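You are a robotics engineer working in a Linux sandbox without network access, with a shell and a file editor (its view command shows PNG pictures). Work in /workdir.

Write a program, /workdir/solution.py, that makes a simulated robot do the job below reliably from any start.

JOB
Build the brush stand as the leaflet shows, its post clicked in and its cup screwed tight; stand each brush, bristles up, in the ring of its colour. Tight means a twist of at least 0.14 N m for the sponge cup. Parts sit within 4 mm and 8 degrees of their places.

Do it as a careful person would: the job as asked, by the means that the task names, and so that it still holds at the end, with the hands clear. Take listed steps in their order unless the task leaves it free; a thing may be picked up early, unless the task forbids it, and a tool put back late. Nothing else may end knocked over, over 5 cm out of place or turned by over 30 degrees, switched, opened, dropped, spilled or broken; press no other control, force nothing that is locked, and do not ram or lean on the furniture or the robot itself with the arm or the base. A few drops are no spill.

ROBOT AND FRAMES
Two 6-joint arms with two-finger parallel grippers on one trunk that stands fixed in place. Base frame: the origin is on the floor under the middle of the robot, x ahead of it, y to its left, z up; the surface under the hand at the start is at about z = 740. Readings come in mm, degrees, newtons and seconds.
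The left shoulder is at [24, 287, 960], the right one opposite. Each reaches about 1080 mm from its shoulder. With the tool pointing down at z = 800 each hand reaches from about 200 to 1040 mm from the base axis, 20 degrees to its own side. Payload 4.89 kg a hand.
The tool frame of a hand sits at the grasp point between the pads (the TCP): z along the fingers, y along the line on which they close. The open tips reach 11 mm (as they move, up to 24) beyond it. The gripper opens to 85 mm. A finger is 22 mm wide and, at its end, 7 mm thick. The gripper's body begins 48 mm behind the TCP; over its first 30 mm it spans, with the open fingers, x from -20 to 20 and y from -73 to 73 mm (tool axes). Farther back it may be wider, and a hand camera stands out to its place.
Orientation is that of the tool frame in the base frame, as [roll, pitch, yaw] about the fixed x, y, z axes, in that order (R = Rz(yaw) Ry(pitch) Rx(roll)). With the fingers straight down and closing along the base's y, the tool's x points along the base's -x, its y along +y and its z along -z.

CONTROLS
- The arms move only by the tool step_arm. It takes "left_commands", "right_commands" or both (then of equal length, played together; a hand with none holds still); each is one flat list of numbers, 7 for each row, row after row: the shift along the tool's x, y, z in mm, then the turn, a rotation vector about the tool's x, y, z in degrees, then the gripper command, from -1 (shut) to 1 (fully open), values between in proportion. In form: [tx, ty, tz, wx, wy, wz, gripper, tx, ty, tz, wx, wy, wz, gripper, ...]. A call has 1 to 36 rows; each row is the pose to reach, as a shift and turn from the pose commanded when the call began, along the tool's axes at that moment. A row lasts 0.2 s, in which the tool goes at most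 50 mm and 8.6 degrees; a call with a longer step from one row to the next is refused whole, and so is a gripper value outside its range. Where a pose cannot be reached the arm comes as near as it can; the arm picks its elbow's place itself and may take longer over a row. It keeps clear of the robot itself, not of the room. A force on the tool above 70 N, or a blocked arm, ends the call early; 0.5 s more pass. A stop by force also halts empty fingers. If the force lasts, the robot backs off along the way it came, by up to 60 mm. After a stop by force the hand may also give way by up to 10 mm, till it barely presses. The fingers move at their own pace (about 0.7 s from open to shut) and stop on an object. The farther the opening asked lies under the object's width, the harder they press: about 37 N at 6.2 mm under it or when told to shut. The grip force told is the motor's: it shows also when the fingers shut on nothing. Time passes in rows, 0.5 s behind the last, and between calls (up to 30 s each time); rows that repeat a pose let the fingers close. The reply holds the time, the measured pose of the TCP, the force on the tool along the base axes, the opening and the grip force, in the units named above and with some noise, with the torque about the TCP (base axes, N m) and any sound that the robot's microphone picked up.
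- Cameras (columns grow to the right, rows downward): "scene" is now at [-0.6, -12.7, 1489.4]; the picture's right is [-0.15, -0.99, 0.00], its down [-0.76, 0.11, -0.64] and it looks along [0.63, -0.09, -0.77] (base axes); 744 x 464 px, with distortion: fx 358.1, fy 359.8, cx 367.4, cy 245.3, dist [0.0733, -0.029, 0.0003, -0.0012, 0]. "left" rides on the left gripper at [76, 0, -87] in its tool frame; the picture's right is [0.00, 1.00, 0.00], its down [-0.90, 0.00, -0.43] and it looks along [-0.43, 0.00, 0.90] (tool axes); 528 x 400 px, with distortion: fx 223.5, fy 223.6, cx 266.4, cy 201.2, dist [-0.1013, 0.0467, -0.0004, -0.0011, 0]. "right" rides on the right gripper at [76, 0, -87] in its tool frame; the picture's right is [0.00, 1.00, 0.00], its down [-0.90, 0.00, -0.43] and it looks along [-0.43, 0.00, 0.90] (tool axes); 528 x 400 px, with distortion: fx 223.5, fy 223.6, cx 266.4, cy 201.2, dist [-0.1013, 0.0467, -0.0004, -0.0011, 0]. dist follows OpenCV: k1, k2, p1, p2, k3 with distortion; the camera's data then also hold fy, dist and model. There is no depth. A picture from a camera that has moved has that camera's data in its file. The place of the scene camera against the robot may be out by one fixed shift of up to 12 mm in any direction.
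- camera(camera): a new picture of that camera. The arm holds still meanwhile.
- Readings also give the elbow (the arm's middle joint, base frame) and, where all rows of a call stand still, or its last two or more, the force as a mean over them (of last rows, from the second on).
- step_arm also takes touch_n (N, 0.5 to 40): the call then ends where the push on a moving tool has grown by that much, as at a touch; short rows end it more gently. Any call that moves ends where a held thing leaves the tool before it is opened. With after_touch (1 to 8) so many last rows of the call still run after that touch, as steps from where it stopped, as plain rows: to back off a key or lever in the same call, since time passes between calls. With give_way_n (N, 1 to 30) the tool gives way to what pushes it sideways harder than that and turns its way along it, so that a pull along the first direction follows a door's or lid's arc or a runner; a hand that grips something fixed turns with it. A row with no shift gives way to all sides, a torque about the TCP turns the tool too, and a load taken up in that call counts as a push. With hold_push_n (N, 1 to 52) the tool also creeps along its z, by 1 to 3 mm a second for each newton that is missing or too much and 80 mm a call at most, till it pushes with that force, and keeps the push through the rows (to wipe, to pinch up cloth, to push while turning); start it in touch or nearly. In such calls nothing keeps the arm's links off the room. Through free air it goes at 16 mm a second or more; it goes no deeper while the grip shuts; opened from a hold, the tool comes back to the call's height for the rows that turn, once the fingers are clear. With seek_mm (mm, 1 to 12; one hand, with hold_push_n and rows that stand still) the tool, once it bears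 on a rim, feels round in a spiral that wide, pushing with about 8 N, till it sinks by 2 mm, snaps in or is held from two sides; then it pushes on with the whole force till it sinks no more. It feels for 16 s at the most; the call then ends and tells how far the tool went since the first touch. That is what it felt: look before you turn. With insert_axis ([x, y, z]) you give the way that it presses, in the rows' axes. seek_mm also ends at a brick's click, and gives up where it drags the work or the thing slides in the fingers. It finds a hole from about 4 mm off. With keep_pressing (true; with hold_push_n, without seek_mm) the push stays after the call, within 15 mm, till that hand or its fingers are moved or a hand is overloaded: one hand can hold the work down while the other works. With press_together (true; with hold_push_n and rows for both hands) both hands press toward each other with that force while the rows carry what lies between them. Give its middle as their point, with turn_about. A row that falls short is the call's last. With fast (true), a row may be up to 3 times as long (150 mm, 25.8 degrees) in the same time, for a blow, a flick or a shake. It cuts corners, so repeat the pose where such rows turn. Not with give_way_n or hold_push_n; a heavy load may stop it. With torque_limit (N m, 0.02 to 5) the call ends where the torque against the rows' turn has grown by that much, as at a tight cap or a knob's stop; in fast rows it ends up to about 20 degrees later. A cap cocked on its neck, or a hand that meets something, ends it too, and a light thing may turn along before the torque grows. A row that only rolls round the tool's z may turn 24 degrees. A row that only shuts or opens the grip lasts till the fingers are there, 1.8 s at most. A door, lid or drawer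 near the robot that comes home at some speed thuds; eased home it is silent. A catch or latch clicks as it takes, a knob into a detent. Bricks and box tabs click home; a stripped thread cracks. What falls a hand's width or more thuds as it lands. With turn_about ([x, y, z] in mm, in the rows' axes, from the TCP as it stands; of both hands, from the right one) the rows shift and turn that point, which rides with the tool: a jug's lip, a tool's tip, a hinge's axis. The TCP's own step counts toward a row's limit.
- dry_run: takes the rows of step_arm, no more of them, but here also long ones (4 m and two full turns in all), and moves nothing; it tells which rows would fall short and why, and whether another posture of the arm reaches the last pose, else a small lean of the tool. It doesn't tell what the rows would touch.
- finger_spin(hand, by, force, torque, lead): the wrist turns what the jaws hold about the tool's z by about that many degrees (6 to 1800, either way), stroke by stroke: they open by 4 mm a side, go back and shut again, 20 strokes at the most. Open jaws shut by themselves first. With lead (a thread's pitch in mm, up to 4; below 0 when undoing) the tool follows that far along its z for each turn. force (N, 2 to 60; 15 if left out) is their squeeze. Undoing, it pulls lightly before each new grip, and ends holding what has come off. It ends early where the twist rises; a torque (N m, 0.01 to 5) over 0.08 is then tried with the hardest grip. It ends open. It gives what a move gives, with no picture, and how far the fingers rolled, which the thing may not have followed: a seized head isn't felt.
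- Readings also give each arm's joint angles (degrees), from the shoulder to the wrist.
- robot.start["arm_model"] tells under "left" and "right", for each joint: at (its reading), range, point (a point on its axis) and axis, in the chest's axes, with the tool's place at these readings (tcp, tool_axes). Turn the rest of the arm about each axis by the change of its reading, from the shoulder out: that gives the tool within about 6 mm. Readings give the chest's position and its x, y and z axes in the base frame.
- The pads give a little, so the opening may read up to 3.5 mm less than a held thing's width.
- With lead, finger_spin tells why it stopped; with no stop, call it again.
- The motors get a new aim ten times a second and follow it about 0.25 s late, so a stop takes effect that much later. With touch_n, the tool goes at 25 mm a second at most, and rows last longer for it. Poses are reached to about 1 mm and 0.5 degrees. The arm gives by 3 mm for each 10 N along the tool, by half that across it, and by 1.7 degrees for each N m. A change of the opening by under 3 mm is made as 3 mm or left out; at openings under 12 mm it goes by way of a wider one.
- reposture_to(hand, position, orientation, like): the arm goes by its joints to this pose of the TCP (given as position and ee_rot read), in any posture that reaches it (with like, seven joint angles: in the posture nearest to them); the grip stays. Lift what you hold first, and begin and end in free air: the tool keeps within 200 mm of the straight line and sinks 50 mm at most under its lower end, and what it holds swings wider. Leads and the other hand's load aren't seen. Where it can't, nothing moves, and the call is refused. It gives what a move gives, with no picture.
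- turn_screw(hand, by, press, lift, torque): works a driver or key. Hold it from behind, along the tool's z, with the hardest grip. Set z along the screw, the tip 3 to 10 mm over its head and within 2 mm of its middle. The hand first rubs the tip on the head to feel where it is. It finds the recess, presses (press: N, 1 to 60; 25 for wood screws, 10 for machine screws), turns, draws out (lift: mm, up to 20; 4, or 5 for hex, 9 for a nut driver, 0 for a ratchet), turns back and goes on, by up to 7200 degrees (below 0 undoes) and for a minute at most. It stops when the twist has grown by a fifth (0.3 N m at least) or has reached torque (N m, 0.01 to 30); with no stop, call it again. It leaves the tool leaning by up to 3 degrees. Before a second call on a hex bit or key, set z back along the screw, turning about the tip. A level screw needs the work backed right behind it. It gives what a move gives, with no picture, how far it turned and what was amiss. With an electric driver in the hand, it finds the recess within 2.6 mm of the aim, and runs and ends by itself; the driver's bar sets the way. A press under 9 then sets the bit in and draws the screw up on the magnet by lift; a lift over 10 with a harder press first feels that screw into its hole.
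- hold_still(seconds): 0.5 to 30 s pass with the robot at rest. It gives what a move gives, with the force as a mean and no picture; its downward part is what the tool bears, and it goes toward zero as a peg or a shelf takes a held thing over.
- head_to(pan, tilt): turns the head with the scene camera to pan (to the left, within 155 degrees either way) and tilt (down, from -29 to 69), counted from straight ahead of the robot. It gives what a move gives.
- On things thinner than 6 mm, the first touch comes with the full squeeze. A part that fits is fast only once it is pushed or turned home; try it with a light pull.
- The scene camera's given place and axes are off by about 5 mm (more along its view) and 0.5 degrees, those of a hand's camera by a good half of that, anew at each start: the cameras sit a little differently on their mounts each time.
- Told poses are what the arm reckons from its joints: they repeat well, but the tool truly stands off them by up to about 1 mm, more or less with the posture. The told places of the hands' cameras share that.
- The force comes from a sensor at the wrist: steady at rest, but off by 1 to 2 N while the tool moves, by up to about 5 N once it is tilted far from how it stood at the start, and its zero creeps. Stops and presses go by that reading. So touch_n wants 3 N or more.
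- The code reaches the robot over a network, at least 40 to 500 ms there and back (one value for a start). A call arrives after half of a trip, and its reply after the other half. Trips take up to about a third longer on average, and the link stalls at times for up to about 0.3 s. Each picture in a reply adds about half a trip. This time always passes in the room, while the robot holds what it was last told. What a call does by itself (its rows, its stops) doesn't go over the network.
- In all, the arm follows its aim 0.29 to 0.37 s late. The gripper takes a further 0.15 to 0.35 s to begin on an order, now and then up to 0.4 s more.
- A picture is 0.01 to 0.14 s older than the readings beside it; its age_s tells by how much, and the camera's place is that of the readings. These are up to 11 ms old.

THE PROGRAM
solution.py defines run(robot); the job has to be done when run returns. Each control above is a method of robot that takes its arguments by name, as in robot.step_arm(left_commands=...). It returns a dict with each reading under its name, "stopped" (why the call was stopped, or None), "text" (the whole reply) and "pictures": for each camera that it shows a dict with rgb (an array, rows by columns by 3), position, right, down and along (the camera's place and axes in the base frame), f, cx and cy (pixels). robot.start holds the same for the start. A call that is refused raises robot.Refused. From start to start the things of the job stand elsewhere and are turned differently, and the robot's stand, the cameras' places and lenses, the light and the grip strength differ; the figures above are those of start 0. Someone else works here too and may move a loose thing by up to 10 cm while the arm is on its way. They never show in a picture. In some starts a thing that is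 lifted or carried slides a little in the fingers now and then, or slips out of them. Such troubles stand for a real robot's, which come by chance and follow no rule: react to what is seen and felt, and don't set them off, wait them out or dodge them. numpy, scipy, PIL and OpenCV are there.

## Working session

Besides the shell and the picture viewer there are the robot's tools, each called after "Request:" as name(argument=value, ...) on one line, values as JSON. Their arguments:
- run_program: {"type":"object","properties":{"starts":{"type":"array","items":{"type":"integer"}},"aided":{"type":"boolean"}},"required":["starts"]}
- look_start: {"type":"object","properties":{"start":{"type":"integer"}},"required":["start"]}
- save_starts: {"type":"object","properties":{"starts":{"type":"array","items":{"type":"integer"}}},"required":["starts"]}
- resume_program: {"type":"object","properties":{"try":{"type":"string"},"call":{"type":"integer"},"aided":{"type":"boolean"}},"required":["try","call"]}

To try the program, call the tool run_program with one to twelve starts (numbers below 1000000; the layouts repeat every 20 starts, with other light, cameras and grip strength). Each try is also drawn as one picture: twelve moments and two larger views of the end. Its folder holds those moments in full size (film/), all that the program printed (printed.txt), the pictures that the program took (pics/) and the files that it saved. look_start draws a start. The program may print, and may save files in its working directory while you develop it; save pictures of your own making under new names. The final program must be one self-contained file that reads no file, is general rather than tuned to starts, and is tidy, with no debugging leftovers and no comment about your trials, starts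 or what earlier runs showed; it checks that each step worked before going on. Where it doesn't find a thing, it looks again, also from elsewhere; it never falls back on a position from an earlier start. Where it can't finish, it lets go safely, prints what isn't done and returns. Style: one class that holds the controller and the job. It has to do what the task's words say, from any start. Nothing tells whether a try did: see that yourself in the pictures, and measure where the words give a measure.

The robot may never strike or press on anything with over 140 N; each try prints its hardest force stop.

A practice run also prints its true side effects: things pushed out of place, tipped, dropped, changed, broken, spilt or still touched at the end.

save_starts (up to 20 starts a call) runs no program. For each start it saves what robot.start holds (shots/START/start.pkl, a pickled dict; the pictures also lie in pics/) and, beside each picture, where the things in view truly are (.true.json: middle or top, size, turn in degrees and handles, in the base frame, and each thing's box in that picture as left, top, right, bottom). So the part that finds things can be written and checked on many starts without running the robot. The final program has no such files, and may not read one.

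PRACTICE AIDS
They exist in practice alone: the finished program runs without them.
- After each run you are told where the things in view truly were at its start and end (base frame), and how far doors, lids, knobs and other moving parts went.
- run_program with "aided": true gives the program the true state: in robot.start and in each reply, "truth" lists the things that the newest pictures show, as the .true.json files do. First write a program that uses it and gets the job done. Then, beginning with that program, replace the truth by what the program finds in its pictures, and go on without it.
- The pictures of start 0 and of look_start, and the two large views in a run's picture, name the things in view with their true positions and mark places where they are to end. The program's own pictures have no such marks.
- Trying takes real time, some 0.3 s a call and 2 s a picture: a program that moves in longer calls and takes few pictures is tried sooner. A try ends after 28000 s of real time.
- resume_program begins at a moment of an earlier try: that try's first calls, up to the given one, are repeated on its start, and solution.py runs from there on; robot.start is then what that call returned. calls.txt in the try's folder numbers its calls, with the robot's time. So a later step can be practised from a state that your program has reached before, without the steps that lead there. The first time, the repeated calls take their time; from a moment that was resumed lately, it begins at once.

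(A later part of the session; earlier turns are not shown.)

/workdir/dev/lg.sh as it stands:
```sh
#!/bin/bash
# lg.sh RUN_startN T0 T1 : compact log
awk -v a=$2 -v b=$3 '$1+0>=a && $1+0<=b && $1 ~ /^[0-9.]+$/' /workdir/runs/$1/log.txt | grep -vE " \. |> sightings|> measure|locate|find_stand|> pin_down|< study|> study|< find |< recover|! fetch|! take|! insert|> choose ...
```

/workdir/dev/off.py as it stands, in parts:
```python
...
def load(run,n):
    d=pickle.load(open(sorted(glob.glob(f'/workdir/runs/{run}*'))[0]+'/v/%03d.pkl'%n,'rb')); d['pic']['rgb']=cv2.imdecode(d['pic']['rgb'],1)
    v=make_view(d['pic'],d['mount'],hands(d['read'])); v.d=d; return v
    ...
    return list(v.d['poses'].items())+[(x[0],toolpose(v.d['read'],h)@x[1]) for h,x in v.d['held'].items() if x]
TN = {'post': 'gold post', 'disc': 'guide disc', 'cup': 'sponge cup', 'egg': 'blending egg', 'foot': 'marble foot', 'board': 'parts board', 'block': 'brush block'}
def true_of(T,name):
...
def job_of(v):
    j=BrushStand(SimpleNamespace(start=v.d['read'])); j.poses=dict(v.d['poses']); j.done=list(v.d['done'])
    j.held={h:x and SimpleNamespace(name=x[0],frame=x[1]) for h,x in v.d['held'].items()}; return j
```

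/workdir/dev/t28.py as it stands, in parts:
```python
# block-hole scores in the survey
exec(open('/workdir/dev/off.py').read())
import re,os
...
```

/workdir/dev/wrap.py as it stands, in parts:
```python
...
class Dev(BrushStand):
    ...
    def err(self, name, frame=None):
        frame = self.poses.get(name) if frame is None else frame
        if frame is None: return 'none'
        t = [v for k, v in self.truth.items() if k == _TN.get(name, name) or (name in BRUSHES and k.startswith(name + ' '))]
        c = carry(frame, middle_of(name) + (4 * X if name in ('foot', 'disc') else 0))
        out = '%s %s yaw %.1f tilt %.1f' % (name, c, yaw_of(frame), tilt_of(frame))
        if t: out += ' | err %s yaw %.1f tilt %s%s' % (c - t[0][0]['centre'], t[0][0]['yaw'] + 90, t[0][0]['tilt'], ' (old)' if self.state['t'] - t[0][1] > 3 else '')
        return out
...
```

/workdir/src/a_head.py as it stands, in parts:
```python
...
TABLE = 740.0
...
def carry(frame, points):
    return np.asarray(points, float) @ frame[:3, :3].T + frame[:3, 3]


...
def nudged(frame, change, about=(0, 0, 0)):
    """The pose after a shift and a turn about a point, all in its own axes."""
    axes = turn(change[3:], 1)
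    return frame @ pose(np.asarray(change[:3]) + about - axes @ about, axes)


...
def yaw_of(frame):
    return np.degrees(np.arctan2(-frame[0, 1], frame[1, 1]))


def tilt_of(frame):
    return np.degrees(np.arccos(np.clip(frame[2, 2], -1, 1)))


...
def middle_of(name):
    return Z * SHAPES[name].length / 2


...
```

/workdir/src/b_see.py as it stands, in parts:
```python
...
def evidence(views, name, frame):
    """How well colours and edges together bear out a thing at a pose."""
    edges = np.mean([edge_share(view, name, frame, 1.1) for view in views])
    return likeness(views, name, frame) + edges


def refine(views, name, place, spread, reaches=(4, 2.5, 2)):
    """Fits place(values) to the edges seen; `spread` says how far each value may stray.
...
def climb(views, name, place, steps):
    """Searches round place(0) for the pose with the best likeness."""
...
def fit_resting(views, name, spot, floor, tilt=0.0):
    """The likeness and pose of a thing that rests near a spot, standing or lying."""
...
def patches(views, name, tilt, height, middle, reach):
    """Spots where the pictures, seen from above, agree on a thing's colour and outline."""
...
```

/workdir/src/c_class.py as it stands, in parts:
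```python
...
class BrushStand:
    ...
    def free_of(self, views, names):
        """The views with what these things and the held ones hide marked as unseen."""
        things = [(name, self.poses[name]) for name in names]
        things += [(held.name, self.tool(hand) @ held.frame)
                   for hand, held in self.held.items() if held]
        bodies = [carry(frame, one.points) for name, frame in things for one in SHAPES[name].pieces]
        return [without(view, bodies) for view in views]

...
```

View /workdir/pics/a.png

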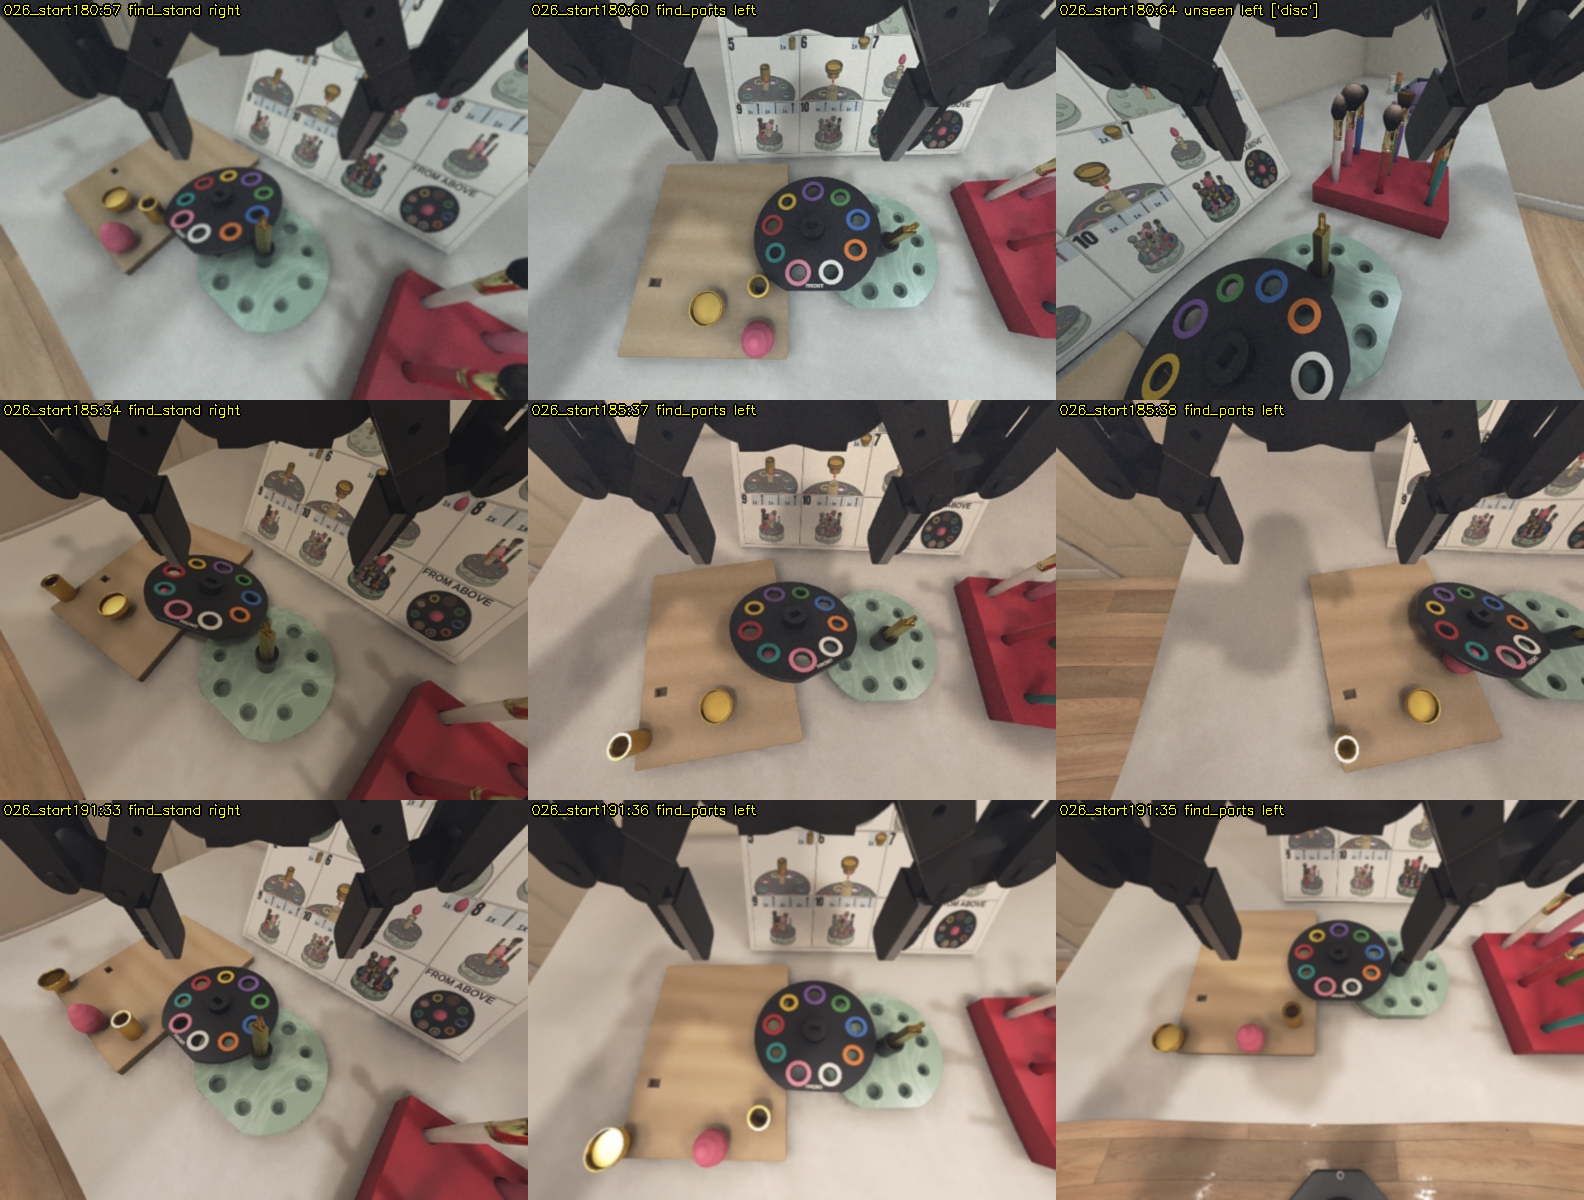

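```bash
cd /workdir && cat > dev/t29.py <<'EOF'
exec(open('/workdir/dev/off.py').read())
def fit_disc(views, frame):
    def moves(near): return lambda values: nudged(near, values, middle_of('disc'))
    for steps in ((6, 6, 12, 8, 8, 6),(3,3,5,4,4,3)):
        s, frame = climb(views, 'disc', moves(frame), steps)
    frame = refine(views, 'disc', moves(frame), (4,) * 6)
    return s, evidence(views,'disc',frame), frame
for r,ns in (('026_start180',range(59,63)),('026_start180',range(71,74)),('026_start185',range(36,40)),('026_start191',range(35,39)),('026_start181',range(34,38)),('026_start181',range(38,41))):
    vs=[load(r,n) for n in ns]; j=job_of(vs[0]); T=[v.d['truth'].get('guide disc') for v in vs]; T=[t for t in T if t][0]
    print(r,T['centre'],T['yaw']+90,T['tilt'])
    vs=j.free_of(vs,[n for n in j.done if n!='disc'])
    for up in (26,):
      for spot in patches(vs,'disc',0,TABLE+up,np.array(T['centre'])+(30,50,0),(300,280))[:2]:
        for fl in (16,45):
            t=time.time(); s0,f=fit_resting(vs,'disc',spot,TABLE+fl); s,e,g=fit_disc(vs,f)
            print('  ',spot,fl,'%.2f yaw %.0f'%(s0,yaw_of(f)),'-> %.2f ev %.2f'%(s,e),carry(g,middle_of('disc')+4*X)-T['centre'],'yaw %.1f tilt %.1f'%(yaw_of(g),tilt_of(g)),'%.1fs'%(time.time()-t))
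EOF
python3 dev/t29.py
```

```text
026_start180 [598.0, 44.0, 787.0] -1.0 14
   [599.77  38.91 766.  ] 16 0.24 yaw -1 -> 0.57 ev 1.22 [-0.52 -0.25 -1.72] yaw -1.2 tilt 14.2 2.5s
   [599.77  38.91 766.  ] 45 0.33 yaw -0 -> 0.57 ev 1.22 [-0.52 -0.25 -1.72] yaw -1.2 tilt 14.2 2.0s
026_start180 [598.0, 44.0, 787.0] -1.0 14
   [599.77  43.6  766.  ] 16 0.22 yaw 1 -> 0.57 ev 1.32 [ 0.11 -0.04 -1.39] yaw -1.1 tilt 14.4 1.7s
   [599.77  43.6  766.  ] 45 0.31 yaw 2 -> 0.57 ev 1.32 [ 0.12 -0.04 -1.39] yaw -1.1 tilt 14.4 1.6s
026_start185 [551.0, 25.0, 793.0] 26.0 22
   [543.4  24.6 766. ] 16 0.21 yaw 29 -> 0.25 ev 0.13 [ -3.24   2.86 -16.14] yaw 24.8 tilt 4.8 2.2s
   [543.4  24.6 766. ] 45 0.17 yaw 32 -> 0.52 ev 1.22 [-0.43 -0.12 -0.66] yaw 26.0 tilt 22.3 2.0s
026_start191 [698.0, 47.0, 771.0] -3.0 3
   [695.09  46.6  766.  ] 16 0.41 yaw -2 -> 0.53 ev 1.26 [ 0.1  -0.64 -0.05] yaw -2.9 tilt 3.5 2.2s
   [695.09  46.6  766.  ] 45 0.25 yaw -2 -> 0.53 ev 1.26 [ 0.09 -0.64 -0.05] yaw -2.9 tilt 3.5 2.3s
026_start181 [612.0, 254.0, 766.0] -1.0 0
   [604.4 253.6 766. ] 16 0.52 yaw -1 -> 0.52 ev 1.28 [-0.51 -0.22 -1.02] yaw -1.2 tilt 0.9 2.1s
   [604.4 253.6 766. ] 45 0.23 yaw 1 -> 0.52 ev 1.28 [-0.5  -0.22 -1.02] yaw -1.2 tilt 0.9 2.1s
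026_start181 [612.0, 254.0, 766.0] -1.0 0
   [604.4 253.6 766. ] 16 0.53 yaw -1 -> 0.54 ev 1.39 [-0.25 -0.24 -0.46] yaw -1.3 tilt 0.2 1.5s
   [604.4 253.6 766. ] 45 0.10 yaw 21 -> 0.11 ev 0.04 [-1.64  1.2  31.2 ] yaw 21.4 tilt 4.8 1.5s
```

```bash
cd /workdir && dev/lg.sh 026_start192 240 480 200 | grep -v "^ *[0-9.]* \[((" | head -60
```

```text
 241.8 DROP gold sleeve tip at [540.3 52.5 892.5]
 243.5 ! install ('the gold sleeve left the fingers')
 243.5 > recover left gold sleeve False
v43 v44  269.7 > find_parts left
v45 v46 v47 v48  283.9 > search ['gold sleeve', 'cup', 'egg']
 283.9 [(0.56, [494, 181, 770], 89), (0.54, [489, 180, 776], 0), (0.51, [510, 133, 776], 0), (0.35, [512, 128, 770], 89)]
 283.9 [(0.87, [494, 180, 770], 0), (0.74, [495, 184, 774], 69), (0.39, [515, 132, 774], 69), (0.37, [511, 132, 770], 0)]
 283.9 [(0.89, [461, 115, 783], 0), (0.77, [462, 108, 773], 114), (0.76, [462, 108, 775], 95), (0.75, [462, 108, 777], 77)]
 283.9 < search []  
 283.9 < find_parts 
 283.9 > install left gold sleeve
v49 v50 v51  297.1 [(0.59, [511, 132, 776], 0), (0.43, [518, 132, 770], 89)]
 297.1 < pin_down True  gold sleeve [510.5 132.8 776. ] yaw 0.3 tilt 0.0 | err [ 1.5 -0.2 0. ] yaw 218.0 tilt 180
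 297.1 > take left gold sleeve
v52  304.8 < measure True  gold sleeve [510.6 132.4 776. ] yaw 0.3 tilt 0.0 | err [ 1.6 -0.6 0. ] yaw 218.0 tilt 180
v53  307.4 < measure True  gold sleeve [510.6 132.7 776. ] yaw 0.3 tilt 0.0 | err [ 1.6 -0.3 0. ] yaw 218.0 tilt 180
v54  309.8 < measure True  gold sleeve [510.6 132.6 776. ] yaw 0.3 tilt 0.0 | err [ 1.6 -0.4 0. ] yaw 218.0 tilt 180
 313.6 > insert left gold sleeve
v55  318.9 held [ 0.3 0. 38.3] [ -0.1 -0. -57.3] gold sleeve [571.8 -50.8 912.7] yaw -0.2 tilt 0.3 | err [0.8 0.2 0.7] yaw 217.0 tilt 180
 318.9 < measure True  
 327.6 < insert 
 327.6 > release left
 331.1 < release 
v56  331.1 < measure True  
 331.1 > unseen left ['gold sleeve']
v57 v58 v59  342.0 score [('gold sleeve', 0.15)]
 342.0 < unseen ['gold sleeve'] 
 342.0 ! install ('the gold sleeve is not seen in its place')
 342.0 > recover left gold sleeve False
v60 v61  369.2 > find_parts left
v62 v63 v64 v65  383.3 > search ['gold sleeve', 'cup', 'egg']
 383.3 [(0.55, [495, 182, 770], 89), (0.54, [489, 180, 776], 0)]
 383.3 [(0.88, [494, 180, 770], 0), (0.76, [497, 178, 774], 69)]
 383.3 [(0.89, [461, 115, 783], 0), (0.78, [461, 108, 773], 114), (0.77, [461, 108, 775], 95), (0.76, [462, 108, 777], 77)]
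 383.3 < search ['gold sleeve']  
 383.3 < find_parts 
v66  383.3 > unseen left ['gold sleeve']
 383.3 score [('gold sleeve', 0.53)]
 383.3 < unseen [] 
 383.3 > install left gold sleeve
v67  383.3 < measure True  
 383.3 > unseen left ['gold sleeve']
 383.3 score [('gold sleeve', 0.56)]
 383.3 < unseen [] 
 383.3 < install  gold sleeve [573.5 -50.4 838. ] yaw -0.0 tilt 0.0 | err [ 1.5 -0.4 0. ] yaw 218.0 tilt 180
 383.3 > install left cup
v68 v69 v70  396.6 [(0.85, [494, 180, 770], 0), (0.78, [498, 180, 774], 69)]
 396.6 < pin_down True  cup [494.8 179.6 769.5] yaw 0.1 tilt 0.0 | err [ 1.8 -0.4 0.5] yaw 0.0 tilt 0
 396.6 > take left cup
v71  402.6 < measure True  cup [494.8 179.4 769.5] yaw 0.1 tilt 0.0 | err [ 1.8 -0.6 0.5] yaw 0.0 tilt 0
v72  405.2 < measure True  cup [494.1 179.6 769.5] yaw 0.1 tilt 0.0 | err [ 1.1 -0.4 0.5] yaw 0.0 tilt 0
v73  407.6 < measure True  cup [494.2 179.6 769.5] yaw 0.1 tilt 0.0 | err [ 1.2 -0.4 0.5] yaw 0.0 tilt 0
 412.1 > insert left cup
v74  416.5 held [ 0.1 -0. 32.7] [ 0.1 0. -57.3] cup [573.9 -50.5 906.3] yaw -44.7 tilt 0.2 | err [0.9 0.5 0.3] yaw -44.0 tilt 0
 416.5 < measure True  
 425.0 < insert 
 425.0 > screw left
 480.0 ['fingers rolled: 720.0', 'strokes: 6']
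```

```bash
cd /workdir && cat build.sh && wc -l src/*.py dev/wrap.py dev/e13.py && cat src/a_head.py
```

```text
#!/bin/bash
cd /workdir
cat src/a_head.py src/b_see.py src/c_class.py > solution.py
if [ -n "$1" ]; then cat dev/wrap.py >> solution.py; fi
if [ -n "$2" ]; then cat dev/$2.py >> solution.py; fi
python3 -m py_compile solution.py && wc -l solution.py
  449 src/a_head.py
  443 src/b_see.py
  836 src/c_class.py
   73 dev/wrap.py
   30 dev/e13.py
 1831 total
"""Builds the brush stand and stands each brush in the ring of its colour.

Lengths are in mm, angles in degrees, forces in N. A pose is a 4 x 4 matrix in
the base frame. A thing's own frame has its origin in the middle of its
underside and z along its axis.
"""
from contextlib import suppress
from functools import lru_cache
from itertools import islice, product
from types import SimpleNamespace

import cv2
import numpy as np
from scipy.ndimage import gaussian_filter, maximum_filter
from scipy.optimize import least_squares, linear_sum_assignment, minimize
from scipy.spatial.transform import Rotation

HANDS = ("left", "right")
OTHER = {"left": "right", "right": "left"}
SIDE = {"left": 1, "right": -1}
X, Y, Z = np.eye(3)
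DOWN = np.diag([-1.0, 1.0, -1.0])

# The parts in the leaflet's order. Heights of each one's underside over the foot's: at its
# place, where it first meets the stand, and up to where it may come to a stop on its way in.
PARTS = {
    "post": (6.0, 22.0, 15.0), "black sleeve": (22.0, 127.5, 60.0), "disc": (58.0, 127.5, 66.0),
    "gold sleeve": (78.0, 127.5, 90.0), "cup": (118.5, 127.5, 124.5), "egg": (137.0, 146.0, 142.0),
}
BRUSH_HEIGHTS = (6.0, 64.5, 16.0)
BRUSH_ORDER = ("purple", "green", "yellow", "red", "teal", "pink", "white", "orange", "blue")
ORDER = (*PARTS, *BRUSH_ORDER)
# The post's tip meets the gripper's palm before this sleeve is down; it slides the rest.
SLIDE = {"black sleeve": 20.0}
# The pitch of the cup's thread, and the twist in N m that leaves it safely tight.
PITCH, TIGHT = 0.8, 0.2
# How deep the post stands in the parts board, and the opening that holds the soft egg.
POST_SLOT, EGG_GRIP = 12.0, 25.0

# Brushes in the order of their rings, anticlockwise from the back:
# the handle's diameter and length, the whole length, the head's radius.
BRUSHES = {
    "purple": (16.0, 102, 159, 13.5), "yellow": (11.0, 100, 144, 4.5),
    "red": (14.5, 100, 163, 13.0), "teal": (11.0, 102, 149, 5.5),
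    "pink": (16.0, 101, 173, 17.0), "white": (13.0, 103, 167, 10.0),
    "orange": (11.0, 97, 139, 4.5), "blue": (14.0, 103, 163, 11.0),
    "green": (11.0, 100, 139, 4.0),
}
RING_CIRCLE = 60.0
BLOCK_HOLES = [(x, y, 6.0) for x in (-75, 0, 75) for y in (-60, 0, 60)]

# Colours against the table's white: hue, its tolerance, then the ranges of
# chroma and of lightness, both as logarithms.
COLOURS = {
    "mint": (155, 40, 0.07, 0.45, -1.3, 9), "wood": (52, 28, 0.11, 0.42, -1.1, 9),
    "gold": (62, 26, 0.36, 9, -9, 9), "brass": (68, 26, 0.17, 9, -9, 9),
    "black": (0, 180, -9, 0.40, -9, -0.85), "white": (0, 180, -9, 0.24, -0.85, 9),
    "rose": (-20, 14, 0.33, 9, -1.1, 9), "crimson": (-10, 16, 0.42, 9, -9, 9),
    "purple": (-62, 24, 0.27, 9, -1.4, 9), "yellow": (72, 17, 0.40, 9, -1.3, 9),
    "red": (-7, 13, 0.50, 9, -9, 9), "teal": (183, 24, 0.24, 9, -1.5, 9),
    "pink": (-22, 16, 0.20, 0.72, -1.0, 9), "orange": (36, 17, 0.40, 9, -1.3, 9),
    "blue": (240, 25, 0.28, 9, -1.5, 9), "green": (130, 28, 0.25, 9, -1.6, 9),
}

# Straight edges of the open gripper's outline, on its +y side (tool frame).
GRIPPER_EDGES = np.array([
    [[11.07, 46, 7.09], [11.07, 51, 7.09]], [[-3, 42.1, 9.49], [8, 42.1, 9.49]],
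    [[-9.84, 42.11, -26], [-9.84, 42.11, 1]], [[16.88, 25, -54.5], [16.88, 33, -45.14]],
    [[11.45, 9, -49.5], [11.45, 14, -49.5]], [[12.86, 72.79, -42], [12.86, 72.02, -48]],
    [[8.23, 54.97, -13], [8.23, 54.98, -23]], [[8.39, 60, -32.5], [8.39, 64, -34.04]],
])
OPEN = 85.0
TABLE = 740.0
WRIST = 242.0
READY = 65.0
PARKING = {"left": (-100, 560, 280), "right": (-30, -400, 280)}


# ---------------------------------------------------------------- geometry

def turn(axis, degrees):
    return Rotation.from_rotvec(np.asarray(axis, float) * np.radians(degrees)).as_matrix()


def pose(place=(0, 0, 0), axes=None):
    matrix = np.eye(4)
    matrix[:3, 3] = place
    if axes is not None:
        matrix[:3, :3] = axes
    return matrix


def pointing(place, axis):
    """The pose whose z is along an axis and whose y is level."""
    yaw, tilt = np.degrees([np.arctan2(axis[1], axis[0]), np.arccos(np.clip(axis[2], -1, 1))])
    return pose(place, turn(Z, yaw) @ turn(Y, tilt))


def inverse(frame):
    return pose(-frame[:3, :3].T @ frame[:3, 3], frame[:3, :3].T)


def carry(frame, points):
    return np.asarray(points, float) @ frame[:3, :3].T + frame[:3, 3]


def shifted(frame, by):
    return pose(frame[:3, 3] + by, frame[:3, :3])


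def nudged(frame, change, about=(0, 0, 0)):
    """The pose after a shift and a turn about a point, all in its own axes."""
    axes = turn(change[3:], 1)
    return frame @ pose(np.asarray(change[:3]) + about - axes @ about, axes)


def wrap(degrees):
    return (degrees + 180.0) % 360.0 - 180.0


def yaw_of(frame):
    return np.degrees(np.arctan2(-frame[0, 1], frame[1, 1]))


def tilt_of(frame):
    return np.degrees(np.arccos(np.clip(frame[2, 2], -1, 1)))


def lies(frame):
    return tilt_of(frame) > 20


def gap(one, other):
    return float(np.linalg.norm(one[:3, 3] - other[:3, 3]))


def angle_between(one, other):
    return np.degrees(np.arccos(np.clip((np.sum(one[:3, :3] * other[:3, :3]) - 1) / 2, -1, 1)))


def raised(frame, height):
    return shifted(frame, (height - frame[2, 3]) * Z)


def backed_off(tool, by):
    return shifted(tool, -by * tool[:3, 2])


def tool_axes(yaw, lean=0.0, roll=0.0):
    """Fingers down; with a positive lean the camera's side of the hand is low."""
    return turn(Z, yaw) @ turn(Y, -lean) @ turn(X, roll) @ DOWN


def upright(tool):
    return pose(tool[:3, 3], tool_axes(yaw_of(tool)))


def heading(hand, tool):
    """The direction in which the arm reaches out for a pose."""
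    x, y, _ = carry(tool, -WRIST * Z) - (60, 420 * SIDE[hand], 0)
    return np.degrees(np.arctan2(y, x) + SIDE[hand] * np.arcsin(133 / max(np.hypot(x, y), 133)))


def tool_angles(hand, tool, wrist=0.0):
    """Yaw, lean and roll; the yaw is the one that turns the wrist by about `wrist`."""
    yaw, pitch, roll = Rotation.from_matrix(tool[:3, :3] @ DOWN).as_euler("ZYX", degrees=True)
    middle = heading(hand, tool) + wrist
    return np.array([middle + wrap(yaw - middle), -pitch, roll])


def straight_path(hand, start, target, step, swing, wrist=0.0):
    """Poses along a line, gentle at both ends, that keep the wrist within its range."""
    first = tool_angles(hand, start, wrist)
    change = tool_angles(hand, target) - first
    if abs(wrap(change[0])) < 10:
        change[0] = wrap(change[0])
    angle = np.hypot(*change[:2]) + abs(change[2])
    count = int(np.ceil(max(gap(start, target) / step, angle / swing, 1)))
    shares = np.append((np.arange(count) + 0.5) / count, 1.0)
    return [pose(start[:3, 3] + share * (target - start)[:3, 3],
                 tool_axes(*(first + share * change))) for share in shares]


def path_through(hand, corners, step, swing, wrist):
    return [tool for start, end in zip(corners, corners[1:])
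            for tool in straight_path(hand, start, end, step, swing, wrist)]


def facing(point, distance, yaw, lean):
    """The tool's pose in which its camera has a free view of a point."""
    axes = tool_axes(yaw, lean)
    return pose(point - axes @ (76 - 0.17 * distance, 0, distance - 87), axes)


CAMERA_MOUNT = pose((76, 0, -87), np.array([[0, 1, 0], [-0.9026, 0, -0.4305],
                                            [-0.4305, 0, 0.9026]]).T)


# ------------------------------------------------------------------ shapes

def lathe(profile, grow=0.0, at=(0, 0), sides=24):
    """Points on a round body, given as (height, radius) pairs."""
    heights, radii = np.array(profile, float).T
    if len(heights) > 1:
        heights[[0, -1]] += (-grow, grow)
    angle = np.linspace(0, 2 * np.pi, sides, endpoint=False)
    return np.vstack([np.column_stack([at[0] + (r + grow) * np.cos(angle),
                                       at[1] + (r + grow) * np.sin(angle),
                                       np.full(sides, z)]) for z, r in zip(heights, radii)])


def brick(low, high, grow=0.0):
    return np.array([(x, y, z) for x in (low[0] - grow, high[0] + grow)
                     for y in (low[1] - grow, high[1] + grow)
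                     for z in (low[2] - grow, high[2] + grow)], float)


def plate(height, grow=0.0):
    """The outline that foot and disc share: round, with a flat at the front."""
    points = lathe([(0, 86), (height, 86)], grow, sides=72)
    points[:, 0] = np.maximum(points[:, 0], -78 - grow)
    return points


def piece(colour, shape, *size, weight=1.0, band=3.5, **more):
    """A convex part of a thing in one colour, and the band round it that is not."""
    return SimpleNamespace(colour=colour, weight=weight, points=shape(*size, **more),
                           halo=shape(*size, grow=band, **more))


def ring_place(colour):
    return turn(Z, 40 * list(BRUSHES).index(colour)) @ (RING_CIRCLE * X)


def make_shapes():
    """For each thing: its pieces as seen, its bulk as stacked cylinders, the width and height
    of its grip, its tilts when lying, and the turn after which it is alike again."""
    def thing(pieces, bulk=(), width=0.0, grip=0.0, tilts=(), alike=15, seen=0.3):
        points = np.vstack([one.points for one in pieces])
        skin = [lathe([(z, radius) for z in np.linspace(low, high, 2 + int(high - low) // 15)],
                      sides=8 + int(radius) // 2) for low, high, radius in bulk]
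        skin = np.vstack(skin or [points])
        return SimpleNamespace(pieces=pieces, points=points, outlines=[pieces[0].points], bulk=bulk,
                               skin=skin, length=skin[:, 2].max(), width=width, grip=grip,
                               tilts=tilts, alike=alike, seen=seen)

    def box(colour, low, high):
        return thing([piece(colour, brick, low, high, band=8)], alike=180)

    def rings(colour_of, height, extra, **more):
        return [piece(colour_of(colour), lathe, [(height, size[0] / 2 + extra)],
                      at=ring_place(colour), **more) for colour, size in BRUSHES.items()]

    egg = [(0, 8.5), (6, 15.6), (16, 19.4), (28, 18.7), (42, 12.4), (54, 3.5)]
    shapes = {
        "table": box("white", (-2000, -2000, -50), (2000, 2000, 0)),
        "leaflet": box("white", (0, -260, -20), (150, 260, 335)),
        "board": box("laden wood", (-140, -105, 0), (140, 105, 16)),
        "block": box("crimson", (-104.5, -87.5, 0), (104.5, 87.5, 36)),
        "foot": thing([piece("mint", plate, 22)] + rings(lambda _: "hollow", 22, 3.3, weight=0.06),
                      [(0, 22, 86)], alike=360),
        "post": thing([piece("gold", brick, (-4.5, -7, 0), (4.5, 7, 107)),
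                       piece("brass", lathe, [(111, 2.5), (121, 2.5)], weight=0.2, band=2.5)],
                      [(0, 109, 7), (109, 121, 2.5)], 14, 80, (90,), 180),
        "black sleeve": thing([piece("black", lathe, [(0, 13.5), (36, 13.5)])],
                              [(0, 36, 13.5)], 27, 31, (90,)),
        "disc": thing([piece("black", plate, 6.5, weight=0.5)]
                      + rings(lambda colour: colour, 6.5, 8.4, weight=0.2, band=7),
                      [(0, 6.5, 86), (6.5, 20, 16)], 32, 21.5, (), 360),
        "gold sleeve": thing([piece("gold", lathe, [(0, 13.5), (40, 13.5)])],
                             [(0, 40, 13.5)], 27, 28, (90,)),
        "cup": thing([piece("gold", lathe, [(0, 14), (17, 20.3), (27, 20.3)])],
                     [(0, 14, 14), (14, 27, 20.5)], 41, 23, (69,)),
        "egg": thing([piece("rose", lathe, egg)], [(0, 5, 14), (5, 36, 19.5), (36, 54, 13)],
                     39, 26, (77, 95, 114)),
    }
    shapes["cup"].outlines = [lathe([(0, 14), (16, 14)]), lathe([(16, 20.3), (27, 20.3)])]
    for colour, (width, handle, length, head) in BRUSHES.items():
        radius, neck, waist = width / 2, min(132, length - 10), 0.75 * head
        grip = [(0, 0.72 * radius), (72, radius), (handle, 0.95 * radius)]
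        crown = [piece("brass", lathe, [(handle, radius), (neck, waist)], weight=0.4),
                 piece("black", lathe, [(neck, waist), ((neck + length) / 2, 0.9 * head)], weight=0.4)]
        bulk = [(0, 116, radius), (116, neck + 4, max(radius, waist)), (neck + 4, length, head)]
        tilt = 90 - np.degrees(max(0.28 * radius / 72, (0.9 * head - 0.72 * radius) / length))
        shapes[colour] = thing([piece(colour, lathe, grip)] + crown, bulk, width, 85, (tilt,), seen=0.15)
        shapes[colour + " top"] = thing([piece(colour, lathe, grip[1:])] + crown, bulk, seen=0.25)
    return shapes


SHAPES = make_shapes()


def middle_of(name):
    return Z * SHAPES[name].length / 2


def knuckle_depth(opening):
    """Where the fingers' joints lie along the tool's z."""
    return np.sqrt(57.5 ** 2 - (opening / 2 - 5.7) ** 2) - 77.5


def tip_depth(opening):
    return knuckle_depth(opening) + 44.5


def gripper_parts(opening):
    """The gripper as convex prisms: an outline in y and z, and half a thickness."""
    pad, joint = opening / 2, knuckle_depth(opening)
    crank = np.interp(opening, (0, 45, 85), (-65, -77, -89))
    side = [
        ([(pad, joint + 7), (pad, joint + 44.5), (pad + 7, joint + 44.5), (pad + 13, joint + 34),
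          (pad + 14, joint + 7)], 11),
        ([(pad + 1, joint + 7), (pad + 14, joint + 7), (pad + 32, joint - 2),
          (pad + 30, joint - 12), (pad + 1, joint - 6)], 13.5),
        ([(pad + 1, joint + 3), (pad + 14, joint - 2), (20, -80), (6, -75)], 19.5),
        ([(pad + 19, joint - 4), (pad + 32, joint - 3), (70, crank), (54, crank)], 13.5),
    ]
    mirrored = [([(-y, z) for y, z in outline], half) for outline, half in side]
    body = [([(-20, -48), (20, -48), (38, -64), (-38, -64)], 20),
            ([(-22, -62), (22, -62), (38, -80), (-38, -80)], 32)]
    return side + mirrored + body


@lru_cache(maxsize=None)
def gripper_balls(opening):
    """The hand, its camera and the wrist as balls: x, y, z, radius."""
    balls = [(82, 0, -98, 24), (62, 0, -125, 14), (0, 0, -WRIST, 65)]
    balls += [(0, 0, z, 42) for z in (-110, -140, -170, -200)]
    for outline, half in gripper_parts(opening):
        for start, end in zip(outline, outline[1:] + outline[:1]):
            steps = int(np.hypot(*np.subtract(end, start)) / 8) + 1
            balls += [(x, y, z, 0) for y, z in np.linspace(start, end, steps, endpoint=False)
                      for x in np.linspace(-half, half, 2 + int(half / 6))]
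    return np.array(balls, float)


def arm_balls(hand, tool, opening):
    """The hand and the joints of the wrist, as balls in the base frame."""
    balls = gripper_balls(round(opening))
    across = turn(Z, heading(hand, tool)) @ Y
    ahead = np.cross(tool[:3, 2], across)
    joint = carry(tool, -WRIST * Z) - 100 * ahead / np.linalg.norm(ahead)
    return np.vstack([np.column_stack([carry(tool, balls[:, :3]), balls[:, 3]])]
                     + [np.append(joint + SIDE[hand] * out * across, 62) for out in (0, 65, 130)])


def distance_to(name, frame, points):
    """How far points lie outside a thing; negative inside it."""
    def outside(*beyond):
        beyond = np.array(beyond)
        return np.linalg.norm(np.maximum(beyond, 0), axis=0) + np.minimum(beyond.max(0), 0)

    shape, local = SHAPES[name], carry(inverse(frame), points)
    if not shape.bulk:
        return outside(*np.maximum(shape.skin.min(0) - local, local - shape.skin.max(0)).T)
    out, up = np.hypot(local[:, 0], local[:, 1]), local[:, 2]
    return np.min([outside(out - radius, np.maximum(low - up, up - high))
                   for low, high, radius in shape.bulk], 0)


def room_for(balls, things):
    """The least distance of some balls from each thing that is within 20 mm."""
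    rooms = [20.0]
    for name, frame in things.items():
        skin, reach = carry(frame, SHAPES[name].skin), balls[:, 3:] + 20
        near = balls[((balls[:, :3] > skin.min(0) - reach)
                      & (balls[:, :3] < skin.max(0) + reach)).all(1)]
        if len(near):
            rooms.append((distance_to(name, frame, near[:, :3]) - near[:, 3]).min())
    return np.array(rooms)


def crowding(hand, tools, opening, things):
    """A cost for passing close to things with the hand at these poses."""
    rooms = room_for(np.vstack([arm_balls(hand, tool, opening) for tool in tools]), things)
    return np.exp(-rooms / 3).sum() if rooms.min() > 0.8 else np.inf


def exposure(name, frame, tool, things):
    """How much of a thing's length a hand's camera would see from a pose."""
    eye = (tool @ CAMERA_MOUNT)[:3, 3]
    points = carry(frame, np.linspace(0.3, 1.7, 6)[:, None] * middle_of(name))
    rays = np.linspace(points, eye, 50)[4:].reshape(-1, 3)
    room = np.min([distance_to(other, at, rays) for other, at in things.items() if other != name], 0)
    share = np.mean(room.reshape(-1, len(points)).min(0) > 2)
    if name not in BRUSHES:
        return share
    sight = eye - points.mean(0)
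    return share * min(0.75, np.linalg.norm(np.cross(sight, frame[:3, 2])) / np.linalg.norm(sight))


def grasp_depth(name, frame, grip, lean):
    """How far beyond the TCP a thing is held, so that the fingers stay off what it rests on."""
    shape = SHAPES[name]
    tool = frame @ pose(grip * Z, tool_axes(0, abs(lean)))
    lowest = carry(tool, [(x, 0, tip_depth(shape.width)) for x in (-11, 11)])[:, 2].min()
    floor = carry(frame, shape.points)[:, 2].min()
    return max(15.0 if name in BRUSHES else 10.0, (lowest - floor - 2.0) / min(tool[2, 2], -0.1))


def holds_for(name, frame, target):
    """The heights and leans of the grips that may bring a thing to a target, the best first.

    A long thing is stood up only with the camera low, from where that sees its end."""
    grips, leans = [SHAPES[name].grip], [0]
    if lies(target):
        leans = [side * (tilt_of(target) + more) for more in (0, 15, -15, 30) for side in (1, -1)]
        if name in BRUSHES:
            grips = (70, 95, 45, 120, 20)
            leans = [side * lean for lean in (90, 70, 110, 50, 130, 35, 145) for side in (1, -1)]
    elif name in BRUSHES:
        leans = (45, 35, 55, 25, 65)
    elif lies(frame):
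        leans = (45, 55, 35, 65) + (() if name == "post" else (-55, -65))
    return [(grip, lean, grasp_depth(name, target if lies(target) else frame, grip, lean))
            for lean in leans for grip in grips]


def ways_to_hold(hand, name, frame, hold, things, any_side):
    """The free ways for a hand to come to a thing at a pose, and to leave with it or without."""
    (grip, lean, depth), shape, ways = hold, SHAPES[name], []
    others = {other: at for other, at in things.items() if other != name}
    for yaw in range(0, 360, max(15, shape.alike % 360)) if any_side else [180 * (lean < 0)]:
        tool = backed_off(frame @ pose(grip * Z, tool_axes(yaw, lean)), depth)
        if tool[2, 2] > -0.3:
            continue
        wrist = abs(wrap(tool_angles(hand, tool)[0] - heading(hand, tool)))
        if wrist > 160:
            continue
        shut = [shifted(tool, up * Z) for up in (20, 40, 65, 90, 120)]
        apart = [backed_off(tool, by) for by in (0, 20, 40)]
        apart += [shifted(backed_off(tool, READY), up * Z) for up in (0, 30, 60)]
        cost = 0.0005 * wrist + crowding(hand, shut, shape.width, others)
        if cost < np.inf:
            more, opening = min((crowding(hand, apart, opening, {**others, name: frame}), opening)
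                                for opening in (shape.width + 12, shape.width + 24))
            if more < np.inf:
                ways.append(SimpleNamespace(cost=cost + more, yaw=yaw, tool=tool, opening=opening,
                                            grasp=inverse(frame) @ tool, grip=grip, in_reach=None))
    return ways


def between_pads(name, held, grip):
    """A thing's pose in the tool frame once the pads have centred and squared it."""
    x, y, z = held[:3, 2]
    axes = turn((-z, 0, x) / np.hypot(x, z), -np.degrees(np.arcsin(y))) @ held[:3, :3]
    if name == "post":
        axes = axes @ turn(Z, -np.degrees(np.arctan(axes[1, 0] / axes[1, 1])))
    return pose(carry(held, grip * Z) * (1, 0, 1) - axes @ (grip * Z), axes)
```

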